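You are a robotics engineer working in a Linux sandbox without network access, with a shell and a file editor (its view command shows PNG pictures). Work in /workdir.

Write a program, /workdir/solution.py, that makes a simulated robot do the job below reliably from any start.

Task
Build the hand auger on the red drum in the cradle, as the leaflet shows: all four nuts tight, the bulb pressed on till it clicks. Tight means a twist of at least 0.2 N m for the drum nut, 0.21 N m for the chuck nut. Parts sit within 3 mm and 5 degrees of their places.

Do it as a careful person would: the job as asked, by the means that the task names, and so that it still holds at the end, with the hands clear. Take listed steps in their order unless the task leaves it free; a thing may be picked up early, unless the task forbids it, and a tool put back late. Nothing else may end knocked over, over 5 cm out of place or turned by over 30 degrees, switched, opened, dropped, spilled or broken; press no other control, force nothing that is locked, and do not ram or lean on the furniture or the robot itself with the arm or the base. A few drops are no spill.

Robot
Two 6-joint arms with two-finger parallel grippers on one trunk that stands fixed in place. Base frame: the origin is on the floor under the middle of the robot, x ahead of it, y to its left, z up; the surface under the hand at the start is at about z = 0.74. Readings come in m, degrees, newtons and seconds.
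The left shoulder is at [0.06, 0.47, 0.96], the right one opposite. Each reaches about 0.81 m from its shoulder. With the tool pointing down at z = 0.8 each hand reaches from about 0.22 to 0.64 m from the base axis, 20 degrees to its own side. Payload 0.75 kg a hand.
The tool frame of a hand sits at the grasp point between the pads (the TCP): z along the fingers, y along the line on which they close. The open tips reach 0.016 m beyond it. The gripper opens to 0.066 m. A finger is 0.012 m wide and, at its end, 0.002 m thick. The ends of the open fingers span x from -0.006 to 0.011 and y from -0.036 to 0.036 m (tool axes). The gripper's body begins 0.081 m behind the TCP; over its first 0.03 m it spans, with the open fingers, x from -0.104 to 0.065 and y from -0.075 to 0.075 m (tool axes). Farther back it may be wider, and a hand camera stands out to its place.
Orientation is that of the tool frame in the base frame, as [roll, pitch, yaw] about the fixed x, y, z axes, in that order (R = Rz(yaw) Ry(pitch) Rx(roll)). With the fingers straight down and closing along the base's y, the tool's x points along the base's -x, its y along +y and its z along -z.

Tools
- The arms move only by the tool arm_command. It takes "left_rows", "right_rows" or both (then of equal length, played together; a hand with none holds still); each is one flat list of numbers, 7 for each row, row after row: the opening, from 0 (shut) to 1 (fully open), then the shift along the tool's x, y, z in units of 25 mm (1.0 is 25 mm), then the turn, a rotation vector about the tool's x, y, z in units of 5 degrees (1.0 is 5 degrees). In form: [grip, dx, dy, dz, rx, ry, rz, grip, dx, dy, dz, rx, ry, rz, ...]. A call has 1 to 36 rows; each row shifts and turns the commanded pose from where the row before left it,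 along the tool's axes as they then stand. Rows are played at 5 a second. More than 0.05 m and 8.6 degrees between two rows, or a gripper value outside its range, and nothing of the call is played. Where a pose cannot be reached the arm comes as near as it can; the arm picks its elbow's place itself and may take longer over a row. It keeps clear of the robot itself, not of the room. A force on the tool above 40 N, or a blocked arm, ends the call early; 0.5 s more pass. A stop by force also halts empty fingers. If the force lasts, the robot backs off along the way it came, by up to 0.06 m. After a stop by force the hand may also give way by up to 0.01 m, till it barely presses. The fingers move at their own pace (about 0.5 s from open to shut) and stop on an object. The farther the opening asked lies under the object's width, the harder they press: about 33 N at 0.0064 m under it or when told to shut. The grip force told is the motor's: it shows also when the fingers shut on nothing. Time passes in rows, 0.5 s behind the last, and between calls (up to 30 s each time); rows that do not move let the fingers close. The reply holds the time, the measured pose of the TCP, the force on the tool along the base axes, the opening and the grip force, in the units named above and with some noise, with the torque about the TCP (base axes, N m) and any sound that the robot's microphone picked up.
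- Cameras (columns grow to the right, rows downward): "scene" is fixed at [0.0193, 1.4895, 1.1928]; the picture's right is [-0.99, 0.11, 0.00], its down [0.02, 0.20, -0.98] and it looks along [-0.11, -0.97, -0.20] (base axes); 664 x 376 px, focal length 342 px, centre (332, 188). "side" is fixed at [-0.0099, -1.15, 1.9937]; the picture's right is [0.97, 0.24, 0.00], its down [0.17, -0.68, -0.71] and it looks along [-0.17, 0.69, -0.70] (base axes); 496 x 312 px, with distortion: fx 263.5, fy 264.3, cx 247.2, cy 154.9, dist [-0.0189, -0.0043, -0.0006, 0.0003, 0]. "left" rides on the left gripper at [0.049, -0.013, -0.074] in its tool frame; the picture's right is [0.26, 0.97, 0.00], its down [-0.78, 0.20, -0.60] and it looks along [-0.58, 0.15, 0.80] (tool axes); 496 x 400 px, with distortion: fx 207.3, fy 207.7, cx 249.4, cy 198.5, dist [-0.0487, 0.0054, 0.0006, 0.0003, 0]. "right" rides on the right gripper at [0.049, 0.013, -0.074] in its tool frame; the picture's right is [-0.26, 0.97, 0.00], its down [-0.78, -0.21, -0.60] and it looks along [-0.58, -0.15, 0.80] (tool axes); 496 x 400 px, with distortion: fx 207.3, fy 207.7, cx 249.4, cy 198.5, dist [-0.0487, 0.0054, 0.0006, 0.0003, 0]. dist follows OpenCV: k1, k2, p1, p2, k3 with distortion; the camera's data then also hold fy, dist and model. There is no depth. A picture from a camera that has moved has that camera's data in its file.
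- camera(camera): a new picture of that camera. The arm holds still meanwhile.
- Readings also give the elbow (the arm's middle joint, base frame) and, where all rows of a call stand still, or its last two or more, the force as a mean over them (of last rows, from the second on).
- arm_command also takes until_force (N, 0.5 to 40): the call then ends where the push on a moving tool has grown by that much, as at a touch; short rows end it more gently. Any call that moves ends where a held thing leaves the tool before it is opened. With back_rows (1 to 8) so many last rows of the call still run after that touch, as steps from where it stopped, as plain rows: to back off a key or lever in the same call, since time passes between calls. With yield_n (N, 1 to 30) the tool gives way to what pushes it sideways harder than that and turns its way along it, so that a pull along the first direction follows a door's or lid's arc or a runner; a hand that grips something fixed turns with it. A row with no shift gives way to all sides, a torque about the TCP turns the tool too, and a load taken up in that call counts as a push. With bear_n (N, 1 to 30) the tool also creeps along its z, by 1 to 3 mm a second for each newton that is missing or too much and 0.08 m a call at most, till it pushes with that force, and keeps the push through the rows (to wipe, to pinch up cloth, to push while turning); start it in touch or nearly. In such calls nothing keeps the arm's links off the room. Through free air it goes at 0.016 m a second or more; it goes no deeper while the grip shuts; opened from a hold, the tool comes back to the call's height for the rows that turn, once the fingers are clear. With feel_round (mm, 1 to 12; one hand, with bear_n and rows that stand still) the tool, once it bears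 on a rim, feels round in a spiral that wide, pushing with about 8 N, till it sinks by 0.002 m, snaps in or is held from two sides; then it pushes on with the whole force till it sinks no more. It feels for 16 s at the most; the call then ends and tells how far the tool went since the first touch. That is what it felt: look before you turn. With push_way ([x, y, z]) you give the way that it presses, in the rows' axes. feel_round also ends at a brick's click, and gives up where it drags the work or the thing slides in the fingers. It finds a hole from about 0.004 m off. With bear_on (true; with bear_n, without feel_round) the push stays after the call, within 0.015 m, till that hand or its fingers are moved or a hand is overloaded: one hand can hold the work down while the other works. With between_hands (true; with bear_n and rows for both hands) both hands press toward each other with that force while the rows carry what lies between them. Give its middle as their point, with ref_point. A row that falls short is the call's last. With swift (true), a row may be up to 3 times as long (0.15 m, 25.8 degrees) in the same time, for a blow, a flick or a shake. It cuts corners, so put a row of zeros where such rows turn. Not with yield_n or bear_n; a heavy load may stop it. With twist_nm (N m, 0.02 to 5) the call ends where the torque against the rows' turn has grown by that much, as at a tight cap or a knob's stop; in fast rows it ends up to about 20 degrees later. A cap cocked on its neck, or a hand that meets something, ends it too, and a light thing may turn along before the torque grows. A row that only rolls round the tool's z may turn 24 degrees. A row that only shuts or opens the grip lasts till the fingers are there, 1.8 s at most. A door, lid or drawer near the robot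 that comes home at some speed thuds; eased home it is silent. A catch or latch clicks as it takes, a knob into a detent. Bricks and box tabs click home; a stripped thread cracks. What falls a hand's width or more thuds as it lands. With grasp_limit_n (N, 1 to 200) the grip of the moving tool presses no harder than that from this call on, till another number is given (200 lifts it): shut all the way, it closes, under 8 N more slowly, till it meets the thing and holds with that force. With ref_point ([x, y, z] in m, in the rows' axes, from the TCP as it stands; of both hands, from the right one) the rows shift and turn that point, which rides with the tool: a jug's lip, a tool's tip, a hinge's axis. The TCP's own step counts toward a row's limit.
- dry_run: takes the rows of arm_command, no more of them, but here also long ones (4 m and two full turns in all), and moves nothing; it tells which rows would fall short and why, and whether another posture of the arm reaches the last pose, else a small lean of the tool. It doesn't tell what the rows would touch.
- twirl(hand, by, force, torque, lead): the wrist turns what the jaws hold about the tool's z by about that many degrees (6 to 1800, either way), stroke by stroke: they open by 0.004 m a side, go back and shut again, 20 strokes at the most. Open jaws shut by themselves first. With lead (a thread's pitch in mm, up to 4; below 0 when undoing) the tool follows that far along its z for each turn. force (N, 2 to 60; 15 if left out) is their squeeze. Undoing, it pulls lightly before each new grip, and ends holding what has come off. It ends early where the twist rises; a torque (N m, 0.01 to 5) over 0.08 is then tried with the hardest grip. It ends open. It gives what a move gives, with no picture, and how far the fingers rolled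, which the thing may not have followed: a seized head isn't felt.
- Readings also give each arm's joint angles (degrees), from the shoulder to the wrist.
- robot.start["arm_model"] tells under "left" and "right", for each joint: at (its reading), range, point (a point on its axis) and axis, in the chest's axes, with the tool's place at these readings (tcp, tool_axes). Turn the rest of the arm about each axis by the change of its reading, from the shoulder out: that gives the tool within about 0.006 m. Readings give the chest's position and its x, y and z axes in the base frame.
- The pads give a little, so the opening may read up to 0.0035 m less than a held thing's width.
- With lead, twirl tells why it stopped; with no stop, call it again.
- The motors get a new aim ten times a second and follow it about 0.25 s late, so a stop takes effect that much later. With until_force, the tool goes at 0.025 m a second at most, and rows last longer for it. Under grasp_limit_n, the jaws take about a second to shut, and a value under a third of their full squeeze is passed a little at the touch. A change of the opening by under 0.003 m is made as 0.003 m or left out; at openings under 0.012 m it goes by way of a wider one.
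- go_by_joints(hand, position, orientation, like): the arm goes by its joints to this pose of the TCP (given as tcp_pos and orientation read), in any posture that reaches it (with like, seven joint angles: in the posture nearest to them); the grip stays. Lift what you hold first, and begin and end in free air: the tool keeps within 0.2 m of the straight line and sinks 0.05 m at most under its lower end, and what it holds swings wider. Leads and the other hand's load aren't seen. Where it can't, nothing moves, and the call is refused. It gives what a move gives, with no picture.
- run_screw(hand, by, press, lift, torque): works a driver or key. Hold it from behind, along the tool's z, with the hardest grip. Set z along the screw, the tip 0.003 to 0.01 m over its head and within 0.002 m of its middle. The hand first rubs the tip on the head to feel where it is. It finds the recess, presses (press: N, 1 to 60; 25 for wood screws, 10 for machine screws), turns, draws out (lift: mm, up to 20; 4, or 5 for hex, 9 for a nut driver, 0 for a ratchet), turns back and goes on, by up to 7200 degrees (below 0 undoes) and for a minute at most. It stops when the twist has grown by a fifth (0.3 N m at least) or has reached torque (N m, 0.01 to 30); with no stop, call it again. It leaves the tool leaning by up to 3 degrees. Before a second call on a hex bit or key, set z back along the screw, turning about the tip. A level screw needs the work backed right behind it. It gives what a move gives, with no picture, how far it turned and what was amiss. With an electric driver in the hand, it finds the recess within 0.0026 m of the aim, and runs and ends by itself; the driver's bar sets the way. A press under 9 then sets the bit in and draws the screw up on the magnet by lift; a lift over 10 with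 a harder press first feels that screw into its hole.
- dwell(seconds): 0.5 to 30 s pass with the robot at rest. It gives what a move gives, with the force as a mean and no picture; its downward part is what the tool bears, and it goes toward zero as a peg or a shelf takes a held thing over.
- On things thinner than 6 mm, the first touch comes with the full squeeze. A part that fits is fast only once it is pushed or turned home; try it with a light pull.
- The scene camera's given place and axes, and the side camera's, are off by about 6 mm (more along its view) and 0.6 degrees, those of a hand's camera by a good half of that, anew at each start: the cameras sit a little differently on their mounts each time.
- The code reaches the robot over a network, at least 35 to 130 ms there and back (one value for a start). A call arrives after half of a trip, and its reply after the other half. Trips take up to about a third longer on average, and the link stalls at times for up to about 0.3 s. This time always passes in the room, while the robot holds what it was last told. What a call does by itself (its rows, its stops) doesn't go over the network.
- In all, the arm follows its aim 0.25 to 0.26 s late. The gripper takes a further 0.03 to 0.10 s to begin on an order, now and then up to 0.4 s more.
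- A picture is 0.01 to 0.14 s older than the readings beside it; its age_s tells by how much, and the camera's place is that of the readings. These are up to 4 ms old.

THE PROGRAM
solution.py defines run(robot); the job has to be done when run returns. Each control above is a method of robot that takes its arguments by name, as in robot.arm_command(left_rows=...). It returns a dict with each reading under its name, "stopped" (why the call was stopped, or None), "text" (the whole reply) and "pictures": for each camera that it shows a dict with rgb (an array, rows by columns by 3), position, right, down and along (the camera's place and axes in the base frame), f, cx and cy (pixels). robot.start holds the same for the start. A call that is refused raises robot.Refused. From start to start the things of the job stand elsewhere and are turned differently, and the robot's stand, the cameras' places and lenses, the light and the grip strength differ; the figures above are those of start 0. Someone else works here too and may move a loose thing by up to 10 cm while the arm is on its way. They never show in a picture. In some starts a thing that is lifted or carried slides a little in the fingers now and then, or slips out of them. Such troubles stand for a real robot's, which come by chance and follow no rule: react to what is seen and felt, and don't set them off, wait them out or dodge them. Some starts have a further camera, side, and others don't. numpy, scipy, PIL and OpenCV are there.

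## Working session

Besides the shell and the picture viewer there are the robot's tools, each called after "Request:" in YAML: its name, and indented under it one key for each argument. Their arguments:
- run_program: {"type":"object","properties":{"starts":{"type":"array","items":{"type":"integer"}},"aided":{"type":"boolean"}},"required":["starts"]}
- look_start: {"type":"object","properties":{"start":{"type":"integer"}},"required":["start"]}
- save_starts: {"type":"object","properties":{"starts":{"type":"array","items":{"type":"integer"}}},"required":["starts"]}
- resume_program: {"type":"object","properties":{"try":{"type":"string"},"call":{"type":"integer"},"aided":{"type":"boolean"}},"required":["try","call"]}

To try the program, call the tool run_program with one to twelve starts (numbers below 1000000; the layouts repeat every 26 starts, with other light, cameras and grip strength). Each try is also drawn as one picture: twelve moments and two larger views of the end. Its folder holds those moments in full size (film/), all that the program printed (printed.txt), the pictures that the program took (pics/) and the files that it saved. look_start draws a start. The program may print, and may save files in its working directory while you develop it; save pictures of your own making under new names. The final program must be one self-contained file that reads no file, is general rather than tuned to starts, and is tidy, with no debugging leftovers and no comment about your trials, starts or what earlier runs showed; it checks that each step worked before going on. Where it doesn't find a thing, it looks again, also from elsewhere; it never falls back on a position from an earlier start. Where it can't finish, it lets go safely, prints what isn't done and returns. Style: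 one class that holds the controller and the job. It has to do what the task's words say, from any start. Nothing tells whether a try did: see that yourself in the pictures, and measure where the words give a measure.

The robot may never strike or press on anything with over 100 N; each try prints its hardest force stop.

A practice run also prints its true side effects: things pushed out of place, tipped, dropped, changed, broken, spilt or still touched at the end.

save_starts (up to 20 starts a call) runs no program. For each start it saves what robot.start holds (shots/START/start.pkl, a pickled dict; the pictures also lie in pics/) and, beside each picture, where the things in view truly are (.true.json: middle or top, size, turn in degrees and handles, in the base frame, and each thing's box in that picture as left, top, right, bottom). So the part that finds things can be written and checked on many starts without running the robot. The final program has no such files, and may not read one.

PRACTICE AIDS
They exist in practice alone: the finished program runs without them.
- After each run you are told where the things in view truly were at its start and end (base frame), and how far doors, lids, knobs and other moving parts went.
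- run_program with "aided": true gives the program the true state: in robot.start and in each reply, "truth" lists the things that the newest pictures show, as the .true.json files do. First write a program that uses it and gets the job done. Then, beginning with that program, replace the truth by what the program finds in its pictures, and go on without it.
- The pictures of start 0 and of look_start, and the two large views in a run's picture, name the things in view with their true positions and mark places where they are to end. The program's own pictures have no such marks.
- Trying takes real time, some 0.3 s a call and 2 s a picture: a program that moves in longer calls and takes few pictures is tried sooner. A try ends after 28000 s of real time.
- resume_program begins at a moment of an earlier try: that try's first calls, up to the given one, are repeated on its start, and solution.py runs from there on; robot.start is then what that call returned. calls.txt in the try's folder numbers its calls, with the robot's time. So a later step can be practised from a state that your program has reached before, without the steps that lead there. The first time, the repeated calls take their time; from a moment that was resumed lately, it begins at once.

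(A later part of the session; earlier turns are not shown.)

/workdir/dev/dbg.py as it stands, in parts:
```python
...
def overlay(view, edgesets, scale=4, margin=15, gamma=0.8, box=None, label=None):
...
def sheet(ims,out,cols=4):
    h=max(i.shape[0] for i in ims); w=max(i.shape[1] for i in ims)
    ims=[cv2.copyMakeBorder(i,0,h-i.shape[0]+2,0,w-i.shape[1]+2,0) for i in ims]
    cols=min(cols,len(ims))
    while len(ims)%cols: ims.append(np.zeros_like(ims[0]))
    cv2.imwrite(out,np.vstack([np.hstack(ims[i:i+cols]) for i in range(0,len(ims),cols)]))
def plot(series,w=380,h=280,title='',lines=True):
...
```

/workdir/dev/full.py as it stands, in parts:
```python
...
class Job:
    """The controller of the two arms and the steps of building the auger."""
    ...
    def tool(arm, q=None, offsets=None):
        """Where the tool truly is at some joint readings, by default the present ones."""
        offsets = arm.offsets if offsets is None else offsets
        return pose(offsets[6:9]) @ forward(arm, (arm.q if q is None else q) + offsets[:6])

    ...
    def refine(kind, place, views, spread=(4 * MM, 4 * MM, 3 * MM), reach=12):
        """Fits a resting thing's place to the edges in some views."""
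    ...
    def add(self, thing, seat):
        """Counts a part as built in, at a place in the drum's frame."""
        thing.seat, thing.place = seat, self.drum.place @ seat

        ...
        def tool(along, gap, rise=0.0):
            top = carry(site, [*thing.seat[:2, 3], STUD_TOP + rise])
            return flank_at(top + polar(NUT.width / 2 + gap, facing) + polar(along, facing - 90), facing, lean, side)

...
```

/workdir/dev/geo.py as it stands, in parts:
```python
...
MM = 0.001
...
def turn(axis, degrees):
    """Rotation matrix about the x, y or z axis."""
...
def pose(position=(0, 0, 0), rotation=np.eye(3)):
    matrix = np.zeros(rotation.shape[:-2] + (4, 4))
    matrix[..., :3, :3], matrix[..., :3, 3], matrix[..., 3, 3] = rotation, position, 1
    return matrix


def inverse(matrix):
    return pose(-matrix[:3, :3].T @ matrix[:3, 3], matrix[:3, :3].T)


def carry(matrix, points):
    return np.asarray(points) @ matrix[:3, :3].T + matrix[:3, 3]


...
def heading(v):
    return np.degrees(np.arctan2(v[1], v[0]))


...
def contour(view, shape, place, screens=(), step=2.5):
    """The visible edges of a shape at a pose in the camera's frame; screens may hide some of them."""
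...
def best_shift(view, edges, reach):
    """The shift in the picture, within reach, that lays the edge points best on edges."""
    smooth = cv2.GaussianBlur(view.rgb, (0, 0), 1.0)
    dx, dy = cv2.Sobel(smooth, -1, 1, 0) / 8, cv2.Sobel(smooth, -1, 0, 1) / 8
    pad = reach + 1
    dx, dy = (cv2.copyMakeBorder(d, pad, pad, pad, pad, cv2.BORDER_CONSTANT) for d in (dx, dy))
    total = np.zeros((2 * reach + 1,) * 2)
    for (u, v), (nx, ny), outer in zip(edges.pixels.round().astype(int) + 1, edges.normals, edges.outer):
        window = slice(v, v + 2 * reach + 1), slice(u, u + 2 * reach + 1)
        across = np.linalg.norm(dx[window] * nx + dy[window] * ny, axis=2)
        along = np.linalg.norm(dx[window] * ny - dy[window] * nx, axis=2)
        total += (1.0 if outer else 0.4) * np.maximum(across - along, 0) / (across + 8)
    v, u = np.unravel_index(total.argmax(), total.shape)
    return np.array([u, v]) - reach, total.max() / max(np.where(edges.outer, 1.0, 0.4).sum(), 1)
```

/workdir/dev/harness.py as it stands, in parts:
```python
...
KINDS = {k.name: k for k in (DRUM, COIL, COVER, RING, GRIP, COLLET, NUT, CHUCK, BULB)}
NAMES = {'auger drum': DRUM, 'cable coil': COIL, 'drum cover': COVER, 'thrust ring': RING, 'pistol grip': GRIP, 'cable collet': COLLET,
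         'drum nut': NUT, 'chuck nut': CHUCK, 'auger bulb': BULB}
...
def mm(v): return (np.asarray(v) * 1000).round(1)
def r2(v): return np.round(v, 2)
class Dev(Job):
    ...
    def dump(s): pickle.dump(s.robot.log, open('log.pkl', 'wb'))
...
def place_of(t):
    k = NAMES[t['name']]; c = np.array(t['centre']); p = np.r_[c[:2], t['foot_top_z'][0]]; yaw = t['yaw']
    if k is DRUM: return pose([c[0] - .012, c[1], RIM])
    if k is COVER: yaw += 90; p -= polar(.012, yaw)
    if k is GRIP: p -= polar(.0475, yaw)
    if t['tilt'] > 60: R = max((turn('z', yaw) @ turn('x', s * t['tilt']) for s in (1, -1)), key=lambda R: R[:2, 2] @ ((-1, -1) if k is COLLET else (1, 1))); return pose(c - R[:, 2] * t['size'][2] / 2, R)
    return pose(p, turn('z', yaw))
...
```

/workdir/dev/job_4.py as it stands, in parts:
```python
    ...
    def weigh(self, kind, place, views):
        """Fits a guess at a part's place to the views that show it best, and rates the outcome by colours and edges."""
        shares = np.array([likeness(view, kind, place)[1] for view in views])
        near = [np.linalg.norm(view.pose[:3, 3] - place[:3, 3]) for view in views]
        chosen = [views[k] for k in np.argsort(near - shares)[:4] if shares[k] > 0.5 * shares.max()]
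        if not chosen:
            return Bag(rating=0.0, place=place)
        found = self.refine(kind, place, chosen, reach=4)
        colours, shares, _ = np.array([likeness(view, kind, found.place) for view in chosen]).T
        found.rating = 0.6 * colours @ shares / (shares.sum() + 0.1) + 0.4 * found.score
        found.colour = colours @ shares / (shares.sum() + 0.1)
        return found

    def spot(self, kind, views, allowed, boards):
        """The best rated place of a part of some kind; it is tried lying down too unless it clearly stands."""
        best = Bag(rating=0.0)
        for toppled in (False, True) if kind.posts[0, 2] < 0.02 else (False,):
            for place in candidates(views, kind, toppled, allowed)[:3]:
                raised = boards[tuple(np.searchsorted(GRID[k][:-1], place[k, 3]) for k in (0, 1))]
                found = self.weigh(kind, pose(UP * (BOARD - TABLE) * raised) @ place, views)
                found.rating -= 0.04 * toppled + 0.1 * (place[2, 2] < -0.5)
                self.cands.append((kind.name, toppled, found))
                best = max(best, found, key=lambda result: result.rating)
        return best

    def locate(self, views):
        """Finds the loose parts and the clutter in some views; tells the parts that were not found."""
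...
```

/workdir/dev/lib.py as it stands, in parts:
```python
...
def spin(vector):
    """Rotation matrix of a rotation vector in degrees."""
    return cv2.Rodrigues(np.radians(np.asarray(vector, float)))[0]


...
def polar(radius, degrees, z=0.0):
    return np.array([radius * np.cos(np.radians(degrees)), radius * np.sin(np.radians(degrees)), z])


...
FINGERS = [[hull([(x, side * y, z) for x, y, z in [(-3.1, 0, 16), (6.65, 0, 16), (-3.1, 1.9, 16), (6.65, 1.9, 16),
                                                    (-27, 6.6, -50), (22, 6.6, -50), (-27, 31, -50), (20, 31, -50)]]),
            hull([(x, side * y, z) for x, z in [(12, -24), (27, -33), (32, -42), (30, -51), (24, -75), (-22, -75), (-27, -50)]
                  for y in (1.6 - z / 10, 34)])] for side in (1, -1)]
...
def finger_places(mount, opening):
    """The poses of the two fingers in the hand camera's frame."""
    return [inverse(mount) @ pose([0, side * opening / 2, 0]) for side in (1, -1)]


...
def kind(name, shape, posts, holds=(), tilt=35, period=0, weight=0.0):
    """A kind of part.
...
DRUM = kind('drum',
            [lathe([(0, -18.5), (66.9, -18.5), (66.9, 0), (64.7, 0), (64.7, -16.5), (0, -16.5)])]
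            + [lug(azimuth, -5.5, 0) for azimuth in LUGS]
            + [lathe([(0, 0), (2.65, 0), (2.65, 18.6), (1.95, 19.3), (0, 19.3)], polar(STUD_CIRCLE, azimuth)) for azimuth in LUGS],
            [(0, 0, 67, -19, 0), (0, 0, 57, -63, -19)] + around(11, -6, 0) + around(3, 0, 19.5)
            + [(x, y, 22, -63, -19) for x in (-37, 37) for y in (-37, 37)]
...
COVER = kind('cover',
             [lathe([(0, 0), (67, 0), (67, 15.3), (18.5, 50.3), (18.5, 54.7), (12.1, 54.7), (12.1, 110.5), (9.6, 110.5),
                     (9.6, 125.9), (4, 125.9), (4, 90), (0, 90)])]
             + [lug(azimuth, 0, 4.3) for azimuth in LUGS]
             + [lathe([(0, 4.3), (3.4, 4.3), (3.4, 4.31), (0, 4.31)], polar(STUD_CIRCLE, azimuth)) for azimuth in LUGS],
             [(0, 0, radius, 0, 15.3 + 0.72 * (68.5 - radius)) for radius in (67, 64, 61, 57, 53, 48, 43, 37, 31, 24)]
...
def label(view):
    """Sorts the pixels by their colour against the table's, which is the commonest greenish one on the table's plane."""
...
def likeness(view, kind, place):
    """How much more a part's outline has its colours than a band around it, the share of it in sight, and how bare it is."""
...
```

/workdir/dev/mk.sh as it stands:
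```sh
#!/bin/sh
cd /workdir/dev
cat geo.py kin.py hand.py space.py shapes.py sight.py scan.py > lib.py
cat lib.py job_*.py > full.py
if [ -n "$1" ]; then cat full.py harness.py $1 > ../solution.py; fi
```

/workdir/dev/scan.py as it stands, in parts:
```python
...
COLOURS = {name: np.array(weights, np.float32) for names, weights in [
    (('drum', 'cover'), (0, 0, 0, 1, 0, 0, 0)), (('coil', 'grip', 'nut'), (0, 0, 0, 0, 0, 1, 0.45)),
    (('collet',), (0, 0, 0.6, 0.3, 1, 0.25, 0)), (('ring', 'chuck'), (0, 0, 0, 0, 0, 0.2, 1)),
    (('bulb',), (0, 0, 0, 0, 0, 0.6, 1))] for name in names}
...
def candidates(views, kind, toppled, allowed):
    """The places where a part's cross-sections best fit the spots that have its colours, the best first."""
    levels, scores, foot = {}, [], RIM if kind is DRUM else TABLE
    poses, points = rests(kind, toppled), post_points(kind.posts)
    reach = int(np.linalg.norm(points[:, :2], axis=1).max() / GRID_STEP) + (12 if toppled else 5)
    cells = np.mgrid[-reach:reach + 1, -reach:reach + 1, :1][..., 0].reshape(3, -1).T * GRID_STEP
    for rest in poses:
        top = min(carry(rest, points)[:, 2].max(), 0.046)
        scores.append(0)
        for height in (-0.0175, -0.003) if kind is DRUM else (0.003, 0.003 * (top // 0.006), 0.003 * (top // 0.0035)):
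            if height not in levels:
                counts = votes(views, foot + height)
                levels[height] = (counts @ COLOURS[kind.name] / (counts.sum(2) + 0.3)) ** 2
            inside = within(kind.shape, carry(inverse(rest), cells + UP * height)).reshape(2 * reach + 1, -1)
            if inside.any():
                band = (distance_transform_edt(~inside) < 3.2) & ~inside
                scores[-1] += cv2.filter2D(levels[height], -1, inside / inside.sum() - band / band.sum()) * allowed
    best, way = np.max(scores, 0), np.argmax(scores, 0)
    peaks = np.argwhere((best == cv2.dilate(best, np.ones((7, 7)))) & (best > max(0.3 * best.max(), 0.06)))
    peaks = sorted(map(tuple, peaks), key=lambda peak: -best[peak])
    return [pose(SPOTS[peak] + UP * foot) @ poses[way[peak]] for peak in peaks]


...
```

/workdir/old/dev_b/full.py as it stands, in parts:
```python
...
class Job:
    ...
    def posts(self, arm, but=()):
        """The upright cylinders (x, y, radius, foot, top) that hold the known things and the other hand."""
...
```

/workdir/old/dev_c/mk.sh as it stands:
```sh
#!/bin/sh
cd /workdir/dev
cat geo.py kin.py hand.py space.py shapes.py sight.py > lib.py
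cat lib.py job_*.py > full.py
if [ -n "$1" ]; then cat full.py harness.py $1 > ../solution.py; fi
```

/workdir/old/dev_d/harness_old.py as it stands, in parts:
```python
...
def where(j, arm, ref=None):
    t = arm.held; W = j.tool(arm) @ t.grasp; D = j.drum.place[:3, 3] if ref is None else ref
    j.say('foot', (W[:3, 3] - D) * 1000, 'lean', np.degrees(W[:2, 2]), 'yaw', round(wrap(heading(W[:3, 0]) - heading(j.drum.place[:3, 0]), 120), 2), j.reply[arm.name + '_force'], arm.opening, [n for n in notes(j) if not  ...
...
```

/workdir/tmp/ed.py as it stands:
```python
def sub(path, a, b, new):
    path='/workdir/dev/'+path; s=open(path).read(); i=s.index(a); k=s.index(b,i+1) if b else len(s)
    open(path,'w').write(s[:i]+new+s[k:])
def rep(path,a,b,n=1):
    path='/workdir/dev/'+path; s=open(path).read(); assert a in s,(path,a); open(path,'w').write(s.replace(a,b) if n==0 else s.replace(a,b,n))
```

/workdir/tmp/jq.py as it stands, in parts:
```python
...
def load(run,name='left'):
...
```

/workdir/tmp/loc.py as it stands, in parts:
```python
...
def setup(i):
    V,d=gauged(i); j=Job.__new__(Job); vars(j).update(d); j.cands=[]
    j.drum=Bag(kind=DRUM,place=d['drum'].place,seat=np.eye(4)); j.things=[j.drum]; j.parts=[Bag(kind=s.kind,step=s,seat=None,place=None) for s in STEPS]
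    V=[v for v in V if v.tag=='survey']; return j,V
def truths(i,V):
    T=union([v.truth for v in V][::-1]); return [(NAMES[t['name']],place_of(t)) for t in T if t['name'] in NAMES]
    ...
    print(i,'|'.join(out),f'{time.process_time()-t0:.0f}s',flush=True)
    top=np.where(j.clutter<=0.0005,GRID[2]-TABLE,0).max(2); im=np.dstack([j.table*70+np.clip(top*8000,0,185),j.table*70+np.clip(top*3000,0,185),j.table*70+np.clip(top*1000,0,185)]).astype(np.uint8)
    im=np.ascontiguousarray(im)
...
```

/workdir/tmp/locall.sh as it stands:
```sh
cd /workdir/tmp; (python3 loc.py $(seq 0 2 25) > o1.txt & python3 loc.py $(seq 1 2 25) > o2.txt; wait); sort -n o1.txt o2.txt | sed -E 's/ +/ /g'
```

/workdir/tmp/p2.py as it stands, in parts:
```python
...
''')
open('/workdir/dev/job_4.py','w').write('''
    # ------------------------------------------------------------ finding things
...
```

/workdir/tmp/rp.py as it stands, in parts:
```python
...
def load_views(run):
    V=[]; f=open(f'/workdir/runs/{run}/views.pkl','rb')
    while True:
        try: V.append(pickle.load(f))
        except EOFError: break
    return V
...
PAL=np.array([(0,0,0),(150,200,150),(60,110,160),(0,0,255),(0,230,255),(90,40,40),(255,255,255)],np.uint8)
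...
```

```bash
cd /workdir/tmp; cat > p4.py <<'E'
from ed import *
rep('job_4.py',"""        found = self.refine(kind, place, chosen, reach=4)
""","""        if kind.period:
            middle = pose(carry(place, kind.posts[:, :3].mean(0) * [1, 1, 0]))
            guesses = [middle @ pose(rotation=turn('z', yaw)) @ inverse(middle) @ place
                       for yaw in (range(-60, 60, 6) if kind is COVER else range(-18, 19, 6))]
            place = max(guesses, key=lambda guess: sum(
                best_shift(view, contour(view, kind.shape, inverse(view.pose) @ guess, view.screens, 4), 20)[1] for view in chosen[:2]))
        found = self.refine(kind, place, chosen, (4 * MM, 4 * MM, 3 * MM), 20 if kind.bulk > 0.03 else 4)
""")
rep('geo.py',"""    smooth = cv2.GaussianBlur(view.rgb, (0, 0), 1.0)
    dx, dy = cv2.Sobel(smooth, -1, 1, 0) / 8, cv2.Sobel(smooth, -1, 0, 1) / 8
    pad = reach + 1
    dx, dy = (cv2.copyMakeBorder(d, pad, pad, pad, pad, cv2.BORDER_CONSTANT) for d in (dx, dy))
""","""    smooth = cv2.GaussianBlur(view.rgb, (0, 0), 1.0)
    dx, dy = (cv2.copyMakeBorder(cv2.Sobel(smooth, -1, k, 1 - k, scale=1 / 8), *[reach + 1] * 4, cv2.BORDER_CONSTANT) for k in (1, 0))
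""")
E
python3 p4.py; ../dev/mk.sh; cat > g2.py <<'E'
exec(open('/workdir/tmp/loc.py').read().split("if __name__")[0])
ims=[]
K=KINDS[sys.argv[1]]
for i in map(int,sys.argv[2:]):
    j,V=setup(i); j.locate(V); T=truths(i,V); P=[p for k,p in T if k is K]
    print(i,'true',[mm(p[:3,3]) for p in P])
    for n,t,f in j.cands:
        if n==K.name: print('   ',t,mm(f.place[:3,3]),round(heading(f.place[:3,0])),r2(f.place[:3,2]),r2(f.rating),r2(getattr(f,'colour',0)),r2(getattr(f,'scores',0))) if f.rating>.38 else 0
    for p in P:
      if min(np.linalg.norm(p[:3,3]-t.place[:3,3]) for t in j.things)>.012:
        sh=[likeness(v,K,p)[1] for v in V]; near=[np.linalg.norm(v.pose[:3,3]-p[:3,3]) for v in V]
        f=j.weigh(K,p,V); print('   from truth',mm(f.place[:3,3]),r2(f.rating),r2(getattr(f,'colour',0)),r2(getattr(f,'scores',0)))
        for k in np.argsort(np.array(near)-sh)[:2]:
            v=V[k]; e=contour(v,K.shape,inverse(v.pose)@f.place,v.screens); ims.append(overlay(v,[e],250,30,label=str(i)))
            w=Bag(**vars(v)); w.rgb=PAL[v.labels][...,::-1].astype(np.float32); ims.append(overlay(w,[e],250,30))
sheet(ims,'a.png',4)
E
python3 g2.py nut 9 16 24
```

```text
9 true [array([458.,  40., 740.]), array([299., -44., 749.]), array([307., 138., 740.])]
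    False [457.1  38.5 740.1] 0 [ 0. -0.  1.] 0.91 0.87 [0.97 0.95 1.  ]
    False [305.9 137.4 740.2] 0 [ 0. -0.  1.] 0.86 0.8 [0.87 0.99 0.98]
    False [ 523.7 -333.6  742. ] 0 [-0.  0.  1.] 0.45 0.47 [0.41 0.3  0.35 0.61]
    True [457.2  38.7 759.8] 0 [ 0.01  0.   -1.  ] 0.71 0.87 [0.8  0.81 0.85]
    True [306.1 137.3 760.4] 0 [ 0.  0. -1.] 0.66 0.8 [0.75 0.84 0.82]
    False [305.9 137.4 740.2] 0 [ 0. -0.  1.] 0.86 0.8 [0.87 0.99 0.98]
    False [ 523.7 -333.6  742. ] 0 [-0.  0.  1.] 0.45 0.47 [0.41 0.3  0.35 0.61]
    True [306.1 137.3 760.4] 0 [ 0.  0. -1.] 0.66 0.8 [0.75 0.84 0.82]
    True [ 512.5 -327.   755.5] 147 [ 0.83 -0.56 -0.01] 0.41 0.49 [0.46 0.32 0.2  0.54]
    False [ 523.7 -333.6  742. ] 0 [-0.  0.  1.] 0.45 0.47 [0.41 0.3  0.35 0.61]
    True [ 512.5 -327.   755.5] 147 [ 0.83 -0.56 -0.01] 0.41 0.49 [0.46 0.32 0.2  0.54]
   from truth [297.9 -44.1 751.9] 0.72 0.66 [0.8  0.81]
16 true [array([ 419., -148.,  749.]), array([ 385., -295.,  740.]), array([ 583., -243.,  740.])]
    False [ 390.2 -291.9  741.4] 0 [ 0. -0.  1.] 0.74 0.57 [0.99]
    False [ 581.4 -430.   741.5] 0 [ 0. -0.  1.] 0.42 0.43 [0.36 0.5  0.09 0.62]
    True [ 380.6 -291.6  752. ] -179 [ 1.    0.02 -0.01] 0.4 0.49 [0.4  0.33]
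    True [426.1 350.4 752.4] 79 [-0.23 -0.97 -0.  ] 0.39 0.43 [0.39 0.48]
    False [ 581.4 -430.   741.5] 0 [ 0. -0.  1.] 0.42 0.43 [0.36 0.5  0.09 0.62]
    False [ 423.  -144.8  749.5] 0 [ 0. -0.  1.] 0.72 0.6 [0.89 0.89]
    True [426.1 350.4 752.4] 79 [-0.23 -0.97 -0.  ] 0.39 0.43 [0.39 0.48]
    True [ 429.1 -139.7  761.3] -146 [-0.83 -0.55  0.01] 0.46 0.58 [0.2  0.56]
    False [ 581.4 -430.   741.5] 0 [ 0. -0.  1.] 0.42 0.43 [0.36 0.5  0.09 0.62]
    True [426.1 350.4 752.4] 79 [-0.23 -0.97 -0.  ] 0.39 0.43 [0.39 0.48]
   from truth [ 587.2 -237.7  740.8] 0.69 0.5 [0.98 0.97]
24 true [array([ 359., -227.,  749.]), array([616., -74., 740.]), array([ 345., -342.,  740.])]
    False [615.7 -83.  737.7] 0 [-0. -0.  1.] 0.75 0.74 [0.94 0.99 0.89 0.25]
    False [ 342.5 -346.4  742.3] 0 [ 0. -0.  1.] 0.73 0.64 [0.61 0.98 1.  ]
    False [ 521.2 -490.9  740.1] 0 [ 0. -0.  1.] 0.43 0.45 [0.41 0.7  0.1 ]
    True [617.7 -82.2 755.4] 0 [-0.  0. -1.] 0.61 0.77 [0.77 0.38 0.88 0.83]
    True [ 332.7 -351.   754. ] 33 [0.83 0.55 0.  ] 0.52 0.56 [0.54 0.55 0.58]
    False [ 342.5 -346.4  742.3] 0 [ 0. -0.  1.] 0.73 0.64 [0.61 0.98 1.  ]
    False [ 521.2 -490.9  740.1] 0 [ 0. -0.  1.] 0.43 0.45 [0.41 0.7  0.1 ]
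    True [ 332.7 -351.   754. ] 33 [0.83 0.55 0.  ] 0.52 0.56 [0.54 0.55 0.58]
    False [ 521.2 -490.9  740.1] 0 [ 0. -0.  1.] 0.43 0.45 [0.41 0.7  0.1 ]
   from truth [ 358.  -232.4  750.2] 0.63 0.52 [0.96 0.96 0.57 0.69]
```

View /workdir/tmp/a.png

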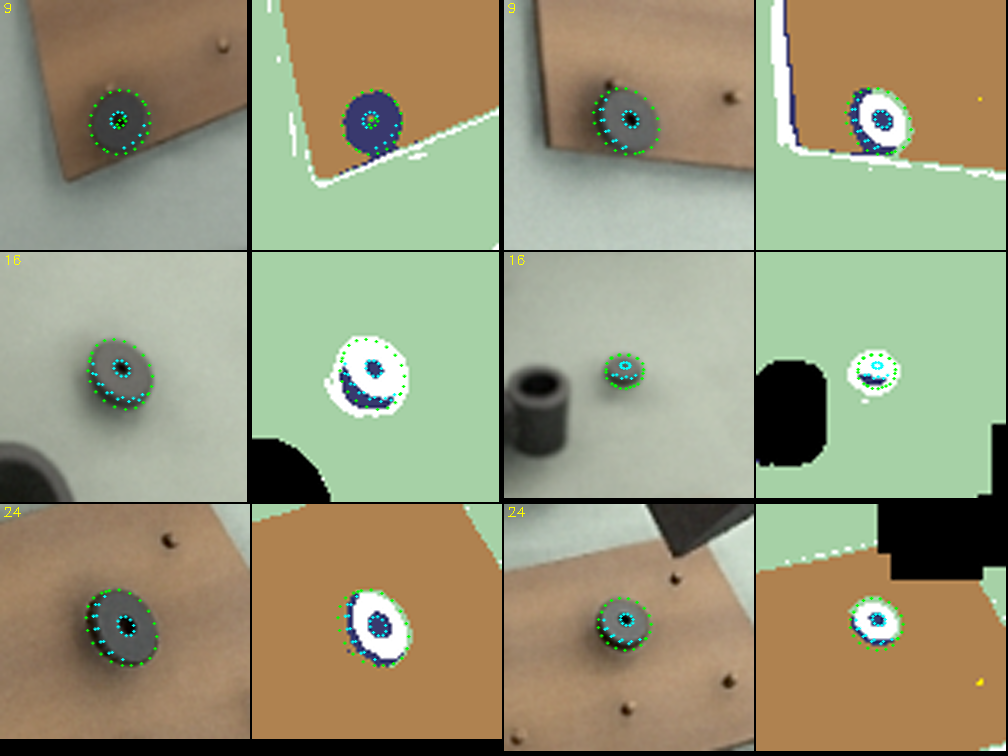

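```bash
cd /workdir/tmp; cat > p4.py <<'E'
from ed import *
rep('scan.py',"(counts @ COLOURS[kind.name] / (counts.sum(2) + 0.3)) ** 2","(counts @ np.sqrt(COLOURS[kind.name]) / (counts.sum(2) + 0.3)) ** 2")
rep('job_4.py',"candidates(views, kind, toppled, allowed)[:3]","candidates(views, kind, toppled, allowed)[:3 if toppled or kind.period else 6]")
E
python3 p4.py; ../dev/mk.sh; python3 - <<'E'
s=open('loc.py').read()
s=s.replace("    top=np.where(","    pickle.dump([(n,t,f.rating,f.colour,f.scores,min([(np.linalg.norm(middle(k,f.place)-middle(k,q)),np.degrees(np.arccos(np.clip(q[:3,2]@f.place[:3,2],-1,1)))) for k,q in T if k.name==n] or [(1,0)])) for n,t,f in j.cands if f.rating>.05],open(f'cand{i}.pkl','wb'))\n    top=np.where(")
open('loc.py','w').write(s)
E
sh locall.sh; cat > g3.py <<'E'
import sys,pickle,numpy as np; sys.path.insert(0,'/workdir/dev'); from dbg import *; from tt import plot
C=[c for i in range(26) for c in pickle.load(open(f'cand{i}.pkl','rb'))]
ims=[]
for n in 'coil cover nut ring grip collet chuck bulb'.split():
    S=[]
    for f in (lambda d,a:d<.013 and a<15, lambda d,a:d>.02, lambda d,a:d<=.02 and not(d<.013 and a<15)):
        c=[x for x in C if x[0]==n and f(*x[5])]; S.append(([x[3] for x in c]+[0,1],[np.mean(x[4]) if len(x[4]) else 0 for x in c]+[0,1]))
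    ims.append(plot(S,330,330,n,False))
sheet(ims,'a.png',4)
E
python3 g3.py
```

```text
0 co 61/20|co 90/0|nu 75/45|nu 74/45|nu 72/45|ri 82/44|gr 67/46|co 78/40|ch 68/48|bu 72/42 29s
1 co 63/26|co 88/0|nu 83/45|nu 83/45|nu 81/45|ri 76/46|gr 84/48|co 65/36|ch 64/47|bu 87/47 29s
2 co 60/24|co 81/0|nu 87/46|nu 85/46|nu 81/46|ri 88/51|gr 74/40|co 80/42|ch 69/49|bu 70/45 28s
3 co 64/17|co 91/17|nu 82/42|nu 76/42|nu 74/42|ri 82/37|gr 61/38 BAD[-3. -3. -6.] 89 4|co 73/28|ch 69/43|bu 77/37 27s
4 co 60/17|co 85/16|nu 87/42|nu 76/42|nu 72/42|ri 45/45 BAD[-124. -657. 1.] 0 0|gr 60/39|co 70/29|ch 74/47|bu 72/44 27s
5 co 69/14|co 89/19|nu 90/43|nu 85/43|nu 85/43|ri 82/52|gr 81/45|co 78/37|ch 65/47|bu 51/44 24s
6 co 64/24|co 86/20|nu 87/38|nu 77/38|nu 74/38|ri 74/46|gr 68/60|co 67/35|ch 61/43|bu 66/42 27s
7 co 55/21|co 84/17|nu 80/45|nu 78/45|nu 77/45|ri 73/49|gr 84/53|co 71/42|ch 77/45|bu 85/43 28s
8 co 57/16|co 92/21|nu 75/43|nu 72/43|nu 65/43|ri 75/45|gr 68/34|co 63/32 BAD[5. 3. 1.] 90 0|ch 59/45|bu 69/44 28s
9 co 59/29|co 89/18|nu 91/54|nu 86/54|nu 72/54|ri 65/46|gr 64/41|co 77/33|ch 67/47|bu 76/44 30s
10 co 64/14|co 85/20|nu 84/47|nu 80/47|nu 77/47|ri 70/38|gr 75/48|co 61/38 BAD[ 4. 4. -2.] 90 0|ch 70/43|bu 85/45 25s
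11 co 67/22|co 87/20|nu 95/47|nu 83/47|nu 80/47|ri 85/49|gr 86/57|co 78/39|ch 61/47|bu 83/47 25s
12 co 60/12|co 89/17|nu 88/45|nu 88/45|nu 57/45 BAD[ 2. 4. -6.] 77 0|ri 75/47|gr 79/43|co 81/62|ch 74/42|bu 79/43 29s
13 co 50/20|co 89/18|nu 69/42|nu 64/42|nu 60/42|ri 76/52|gr 56/32|co 70/46|ch 59/45|bu 67/43 32s
14 co 67/29|co 88/20|nu 82/42|nu 80/42|nu 78/42|ri 81/44|gr 86/37|co 66/40|ch 69/47|bu 75/49 32s
15 co 57/17|co 87/17|nu 90/46|nu 85/46|nu 82/46|ri 85/42|gr 68/45|co 69/37|ch 59/51|bu 69/49 31s
16 co 66/14|co 86/0|nu 74/53|nu 72/53|nu 68/53|ri 76/42|gr 85/50|co 74/29|ch 67/44|bu 82/45 27s
17 co 67/17|co 90/0|nu 91/45|nu 82/45|nu 79/45|ri 82/47|gr 81/44|co 74/35|ch 59/49|bu 79/44 29s
18 co 66/21|co 87/0|nu 83/41|nu 83/41|nu 79/41|ri 83/50|gr 76/48|co 67/34|ch 65/47|bu 69/49 24s
19 co 56/14|co 90/16|nu 90/40|nu 89/40|nu 74/40|ri 78/38|gr 73/39|co 48/29|ch 58/42|bu 79/43 29s
20 co 61/14|co 91/16|nu 82/42|nu 81/42|nu 71/42|ri 81/31|gr 79/40|co 65/30|ch 73/41|bu 70/45 28s
21 co 61/17|co 89/0|nu 81/50|nu 76/50|nu 56/50|ri 70/47|gr 61/40|co 59/41|ch 67/49|bu 74/44 30s
22 co 63/22|co 88/0|nu 74/44|nu 68/44|nu 67/44|ri 73/48|gr 81/51|co 74/30|ch 56/51|bu 65/42 27s
23 co 54/15|co 89/42|nu 84/42|nu 83/42|nu 77/42|ri 85/43|gr 72/42|co 71/46|ch 57/42|bu 72/44 26s
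24 co 63/13|co 87/0|nu 75/43|nu 73/43|nu 63/43|ri 81/33|gr 71/39|co 78/32|ch 67/42|bu 84/46 29s
25 co 67/7|co 83/20|nu 75/54|nu 72/54|nu 70/54|ri 81/43|gr 69/41|co 61/31|ch 54/45|bu 76/41 29sTraceback (most recent call last):
  File "/workdir/tmp/g3.py", line 1, in <module>
    import sys,pickle,numpy as np; sys.path.insert(0,'/workdir/dev'); from dbg import *; from tt import plot
                                                                                         ^^^^^^^^^^^^^^^^^^^
ImportError: cannot import name 'plot' from 'tt' (/workdir/tmp/tt.py)
```

View /workdir/tmp/a.png

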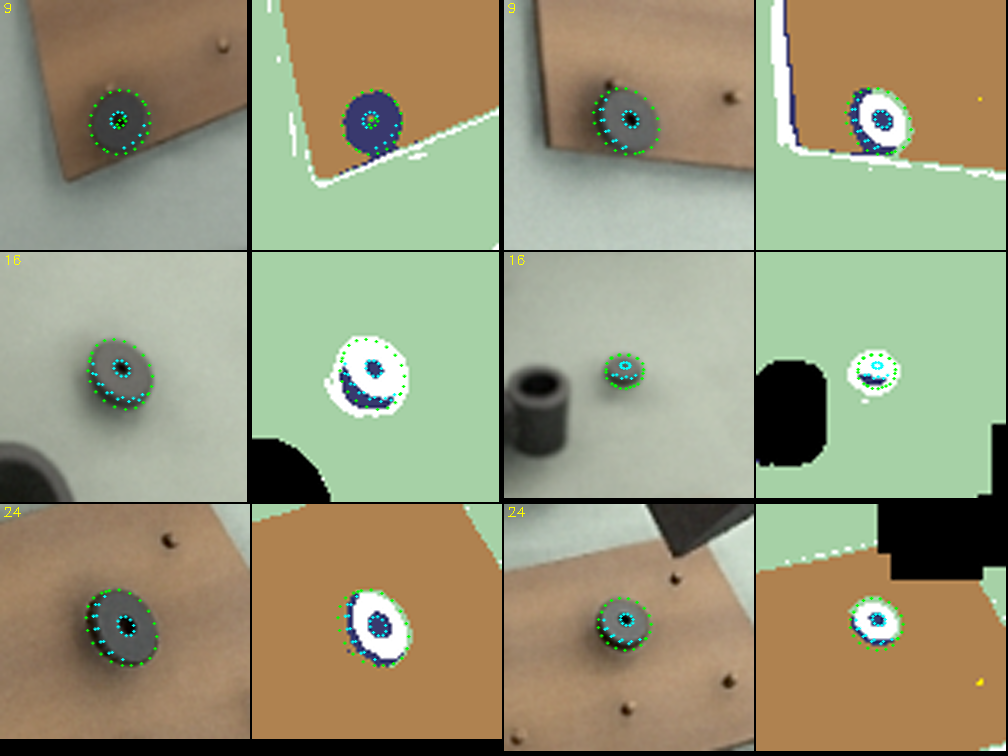

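```bash
cd /workdir/tmp; sed -i 's/; from tt import plot//' g3.py; python3 g3.py
```

```text
(no output)
```

View /workdir/tmp/a.png

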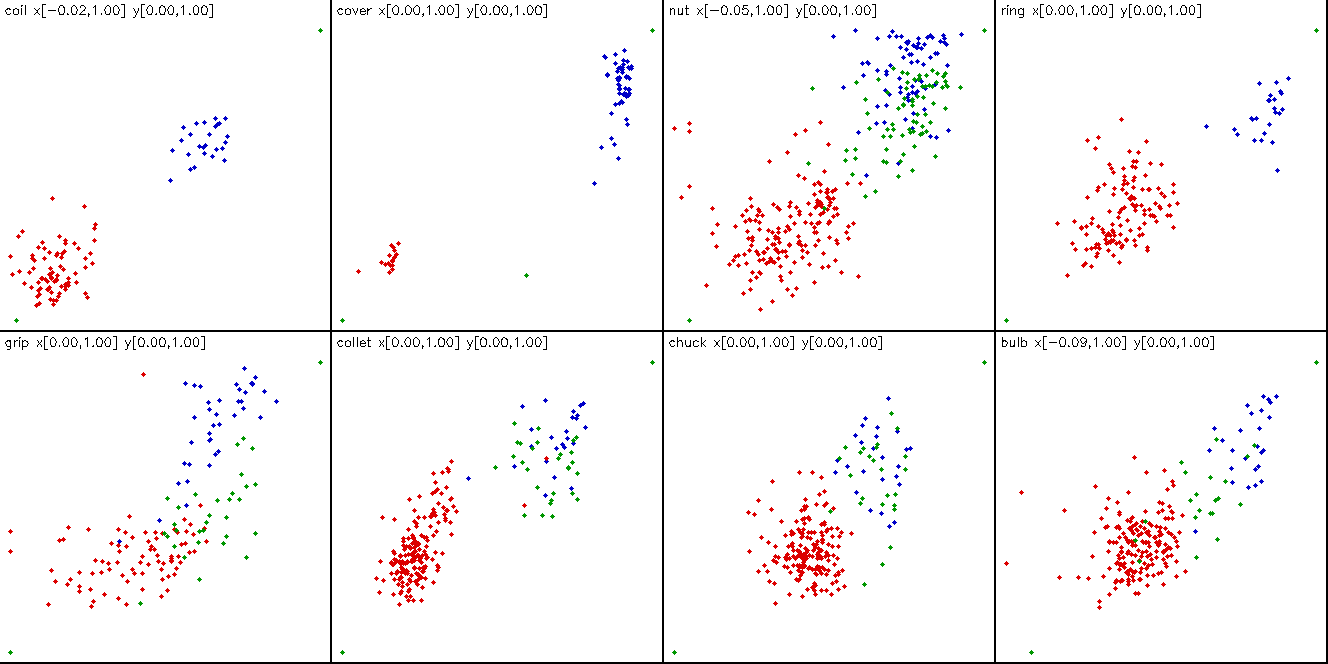

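```bash
cd /workdir/tmp; python3 - <<'E'
from ed import *
rep('job_4.py',"found.rating = 0.6 * colours @ shares / (shares.sum() + 0.1) + 0.4 * found.score","found.rating = (colours @ shares / (shares.sum() + 0.02) + found.score) / 2")
E
../dev/mk.sh; cat > g4.py <<'E'
exec(open('/workdir/tmp/rp.py').read())
rng=np.random.default_rng(0); R=[]; j=Job.__new__(Job)
for run in sys.argv[2:]:
    for v in load_views(run):
        if v.tag in ('cam','gauge','survey') or v.held or not v.truth: continue
        v.rgb=v.rgb.astype(np.float32); v.pose=v.tool@pose(rotation=spin(v.offsets[9:]))@v.mount; v.screens=list(zip(FINGERS,finger_places(v.mount,v.opening))); done=False
        for t in v.truth:
            k=NAMES.get(t['name'])
            if k is None or k is DRUM or t['foot_top_z'][0]>.76: continue
            p=place_of(t); d=np.linalg.norm(v.pose[:3,3]-p[:3,3])
            if d>.3: continue
            if not done: label(v); done=True
            l=likeness(v,k,p)
            if l[1]<.3: continue
            a=j.weigh(k,p,[v]); b=j.weigh(k,pose(polar(rng.uniform(.03,.1),rng.uniform(0,360)))@p,[v])
            R.append((k.name,d,l[1],a.rating,getattr(a,'colour',0),getattr(a,'score',0),l[2],b.rating,getattr(b,'colour',0),getattr(b,'score',0),np.linalg.norm((b.place-p)[:3,3]),run,v.n))
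pickle.dump(R,open(sys.argv[1],'wb'))
E
(python3 g4.py r1.pkl 046_start{0,13,15,18,20,7} & python3 g4.py r2.pkl 047_start{0,15,16,18,5,6}; wait); python3 - <<'E'
import sys,pickle,numpy as np; sys.path.insert(0,'/workdir/dev'); from dbg import *
R=pickle.load(open('r1.pkl','rb'))+pickle.load(open('r2.pkl','rb')); ims=[]
for n in 'coil cover nut ring grip collet chuck bulb'.split():
    r=[x for x in R if x[0]==n]; f=[x for x in r if x[10]>.015 and x[7]>0]
    ims.append(plot([([x[1] for x in r]+[.05,.3],[x[3] for x in r]+[0,1]),([x[1] for x in f],[x[7] for x in f])],330,330,n,False))
    print(n,len(r),'bare max',np.round(np.percentile([x[6] for x in r],[50,95,100]),2))
sheet(ims,'a.png',4)
E
```

```text
coil 53 bare max [0.04 0.1  0.13]
cover 9 bare max [0.03 0.05 0.07]
nut 118 bare max [0.04 0.25 0.82]
ring 43 bare max [0.19 0.49 0.52]
grip 35 bare max [0.02 0.18 1.  ]
collet 47 bare max [0.21 0.5  0.6 ]
chuck 57 bare max [0.55 0.8  1.  ]
bulb 45 bare max [0.3  0.66 0.98]
```

View /workdir/tmp/a.png

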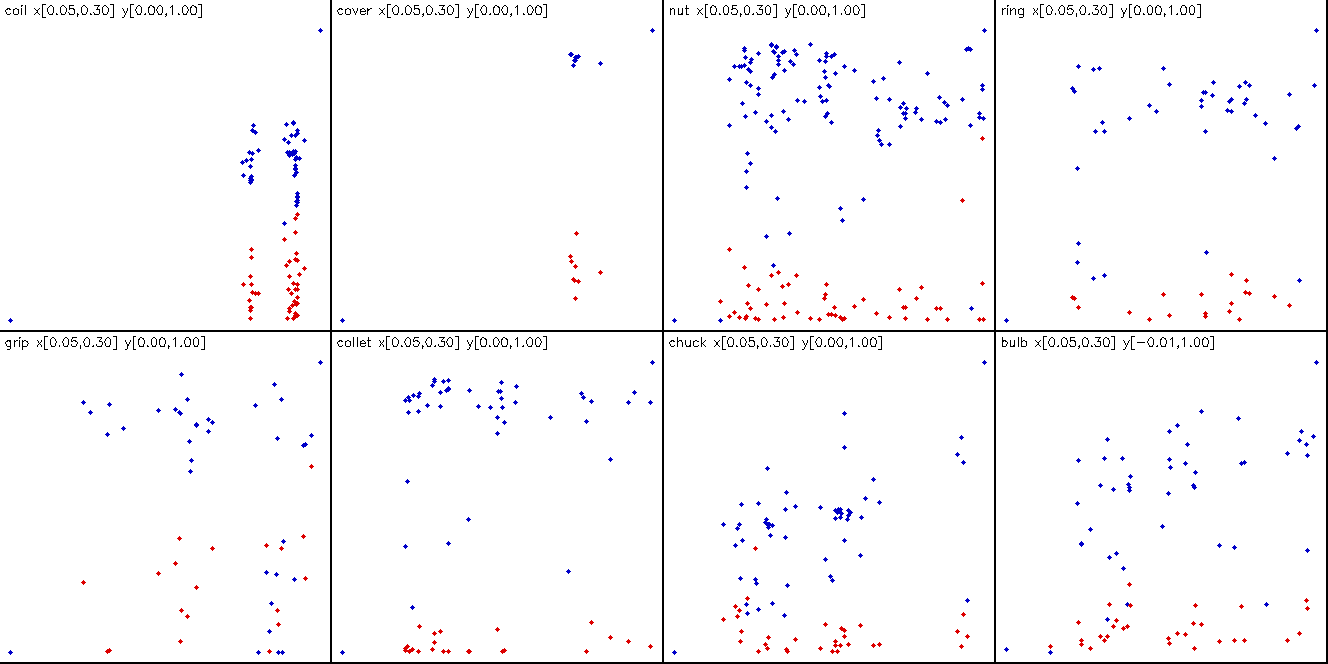

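```bash
cd /workdir/tmp; cat > g5.py <<'E'
exec(open('/workdir/tmp/rp.py').read())
R=pickle.load(open('r1.pkl','rb'))+pickle.load(open('r2.pkl','rb')); j=Job.__new__(Job); ims=[]; seen=set()
for x in R:
    if x[0] in('chuck','bulb') and x[3]<.45 and x[1]<.2 and (x[0],x[11]) not in seen and len(ims)<24:
        seen.add((x[0],x[11])); v=next(v for v in load_views(x[11]) if v.n==x[12]); k=KINDS[x[0]]
        v.rgb=v.rgb.astype(np.float32); v.pose=v.tool@pose(rotation=spin(v.offsets[9:]))@v.mount; v.screens=list(zip(FINGERS,finger_places(v.mount,v.opening))); label(v)
        p=place_of(next(t for t in v.truth if NAMES.get(t['name']) is k)); f=j.refine(k,p,[v]); e=contour(v,k.shape,inverse(v.pose)@f.place,v.screens)
        ims.append(overlay(v,[e],210,20,label=f'{x[11][-3:]} {x[1]:.2f} e{f.score:.2f}')); w=Bag(**vars(v)); w.rgb=PAL[v.labels][...,::-1].astype(np.float32); ims.append(overlay(w,[e],210,20,label=f'{likeness(v,k,f.place)[0]:.2f}'))
sheet(ims,'a.png',6)
E
python3 g5.py
```

```text
(no output)
```

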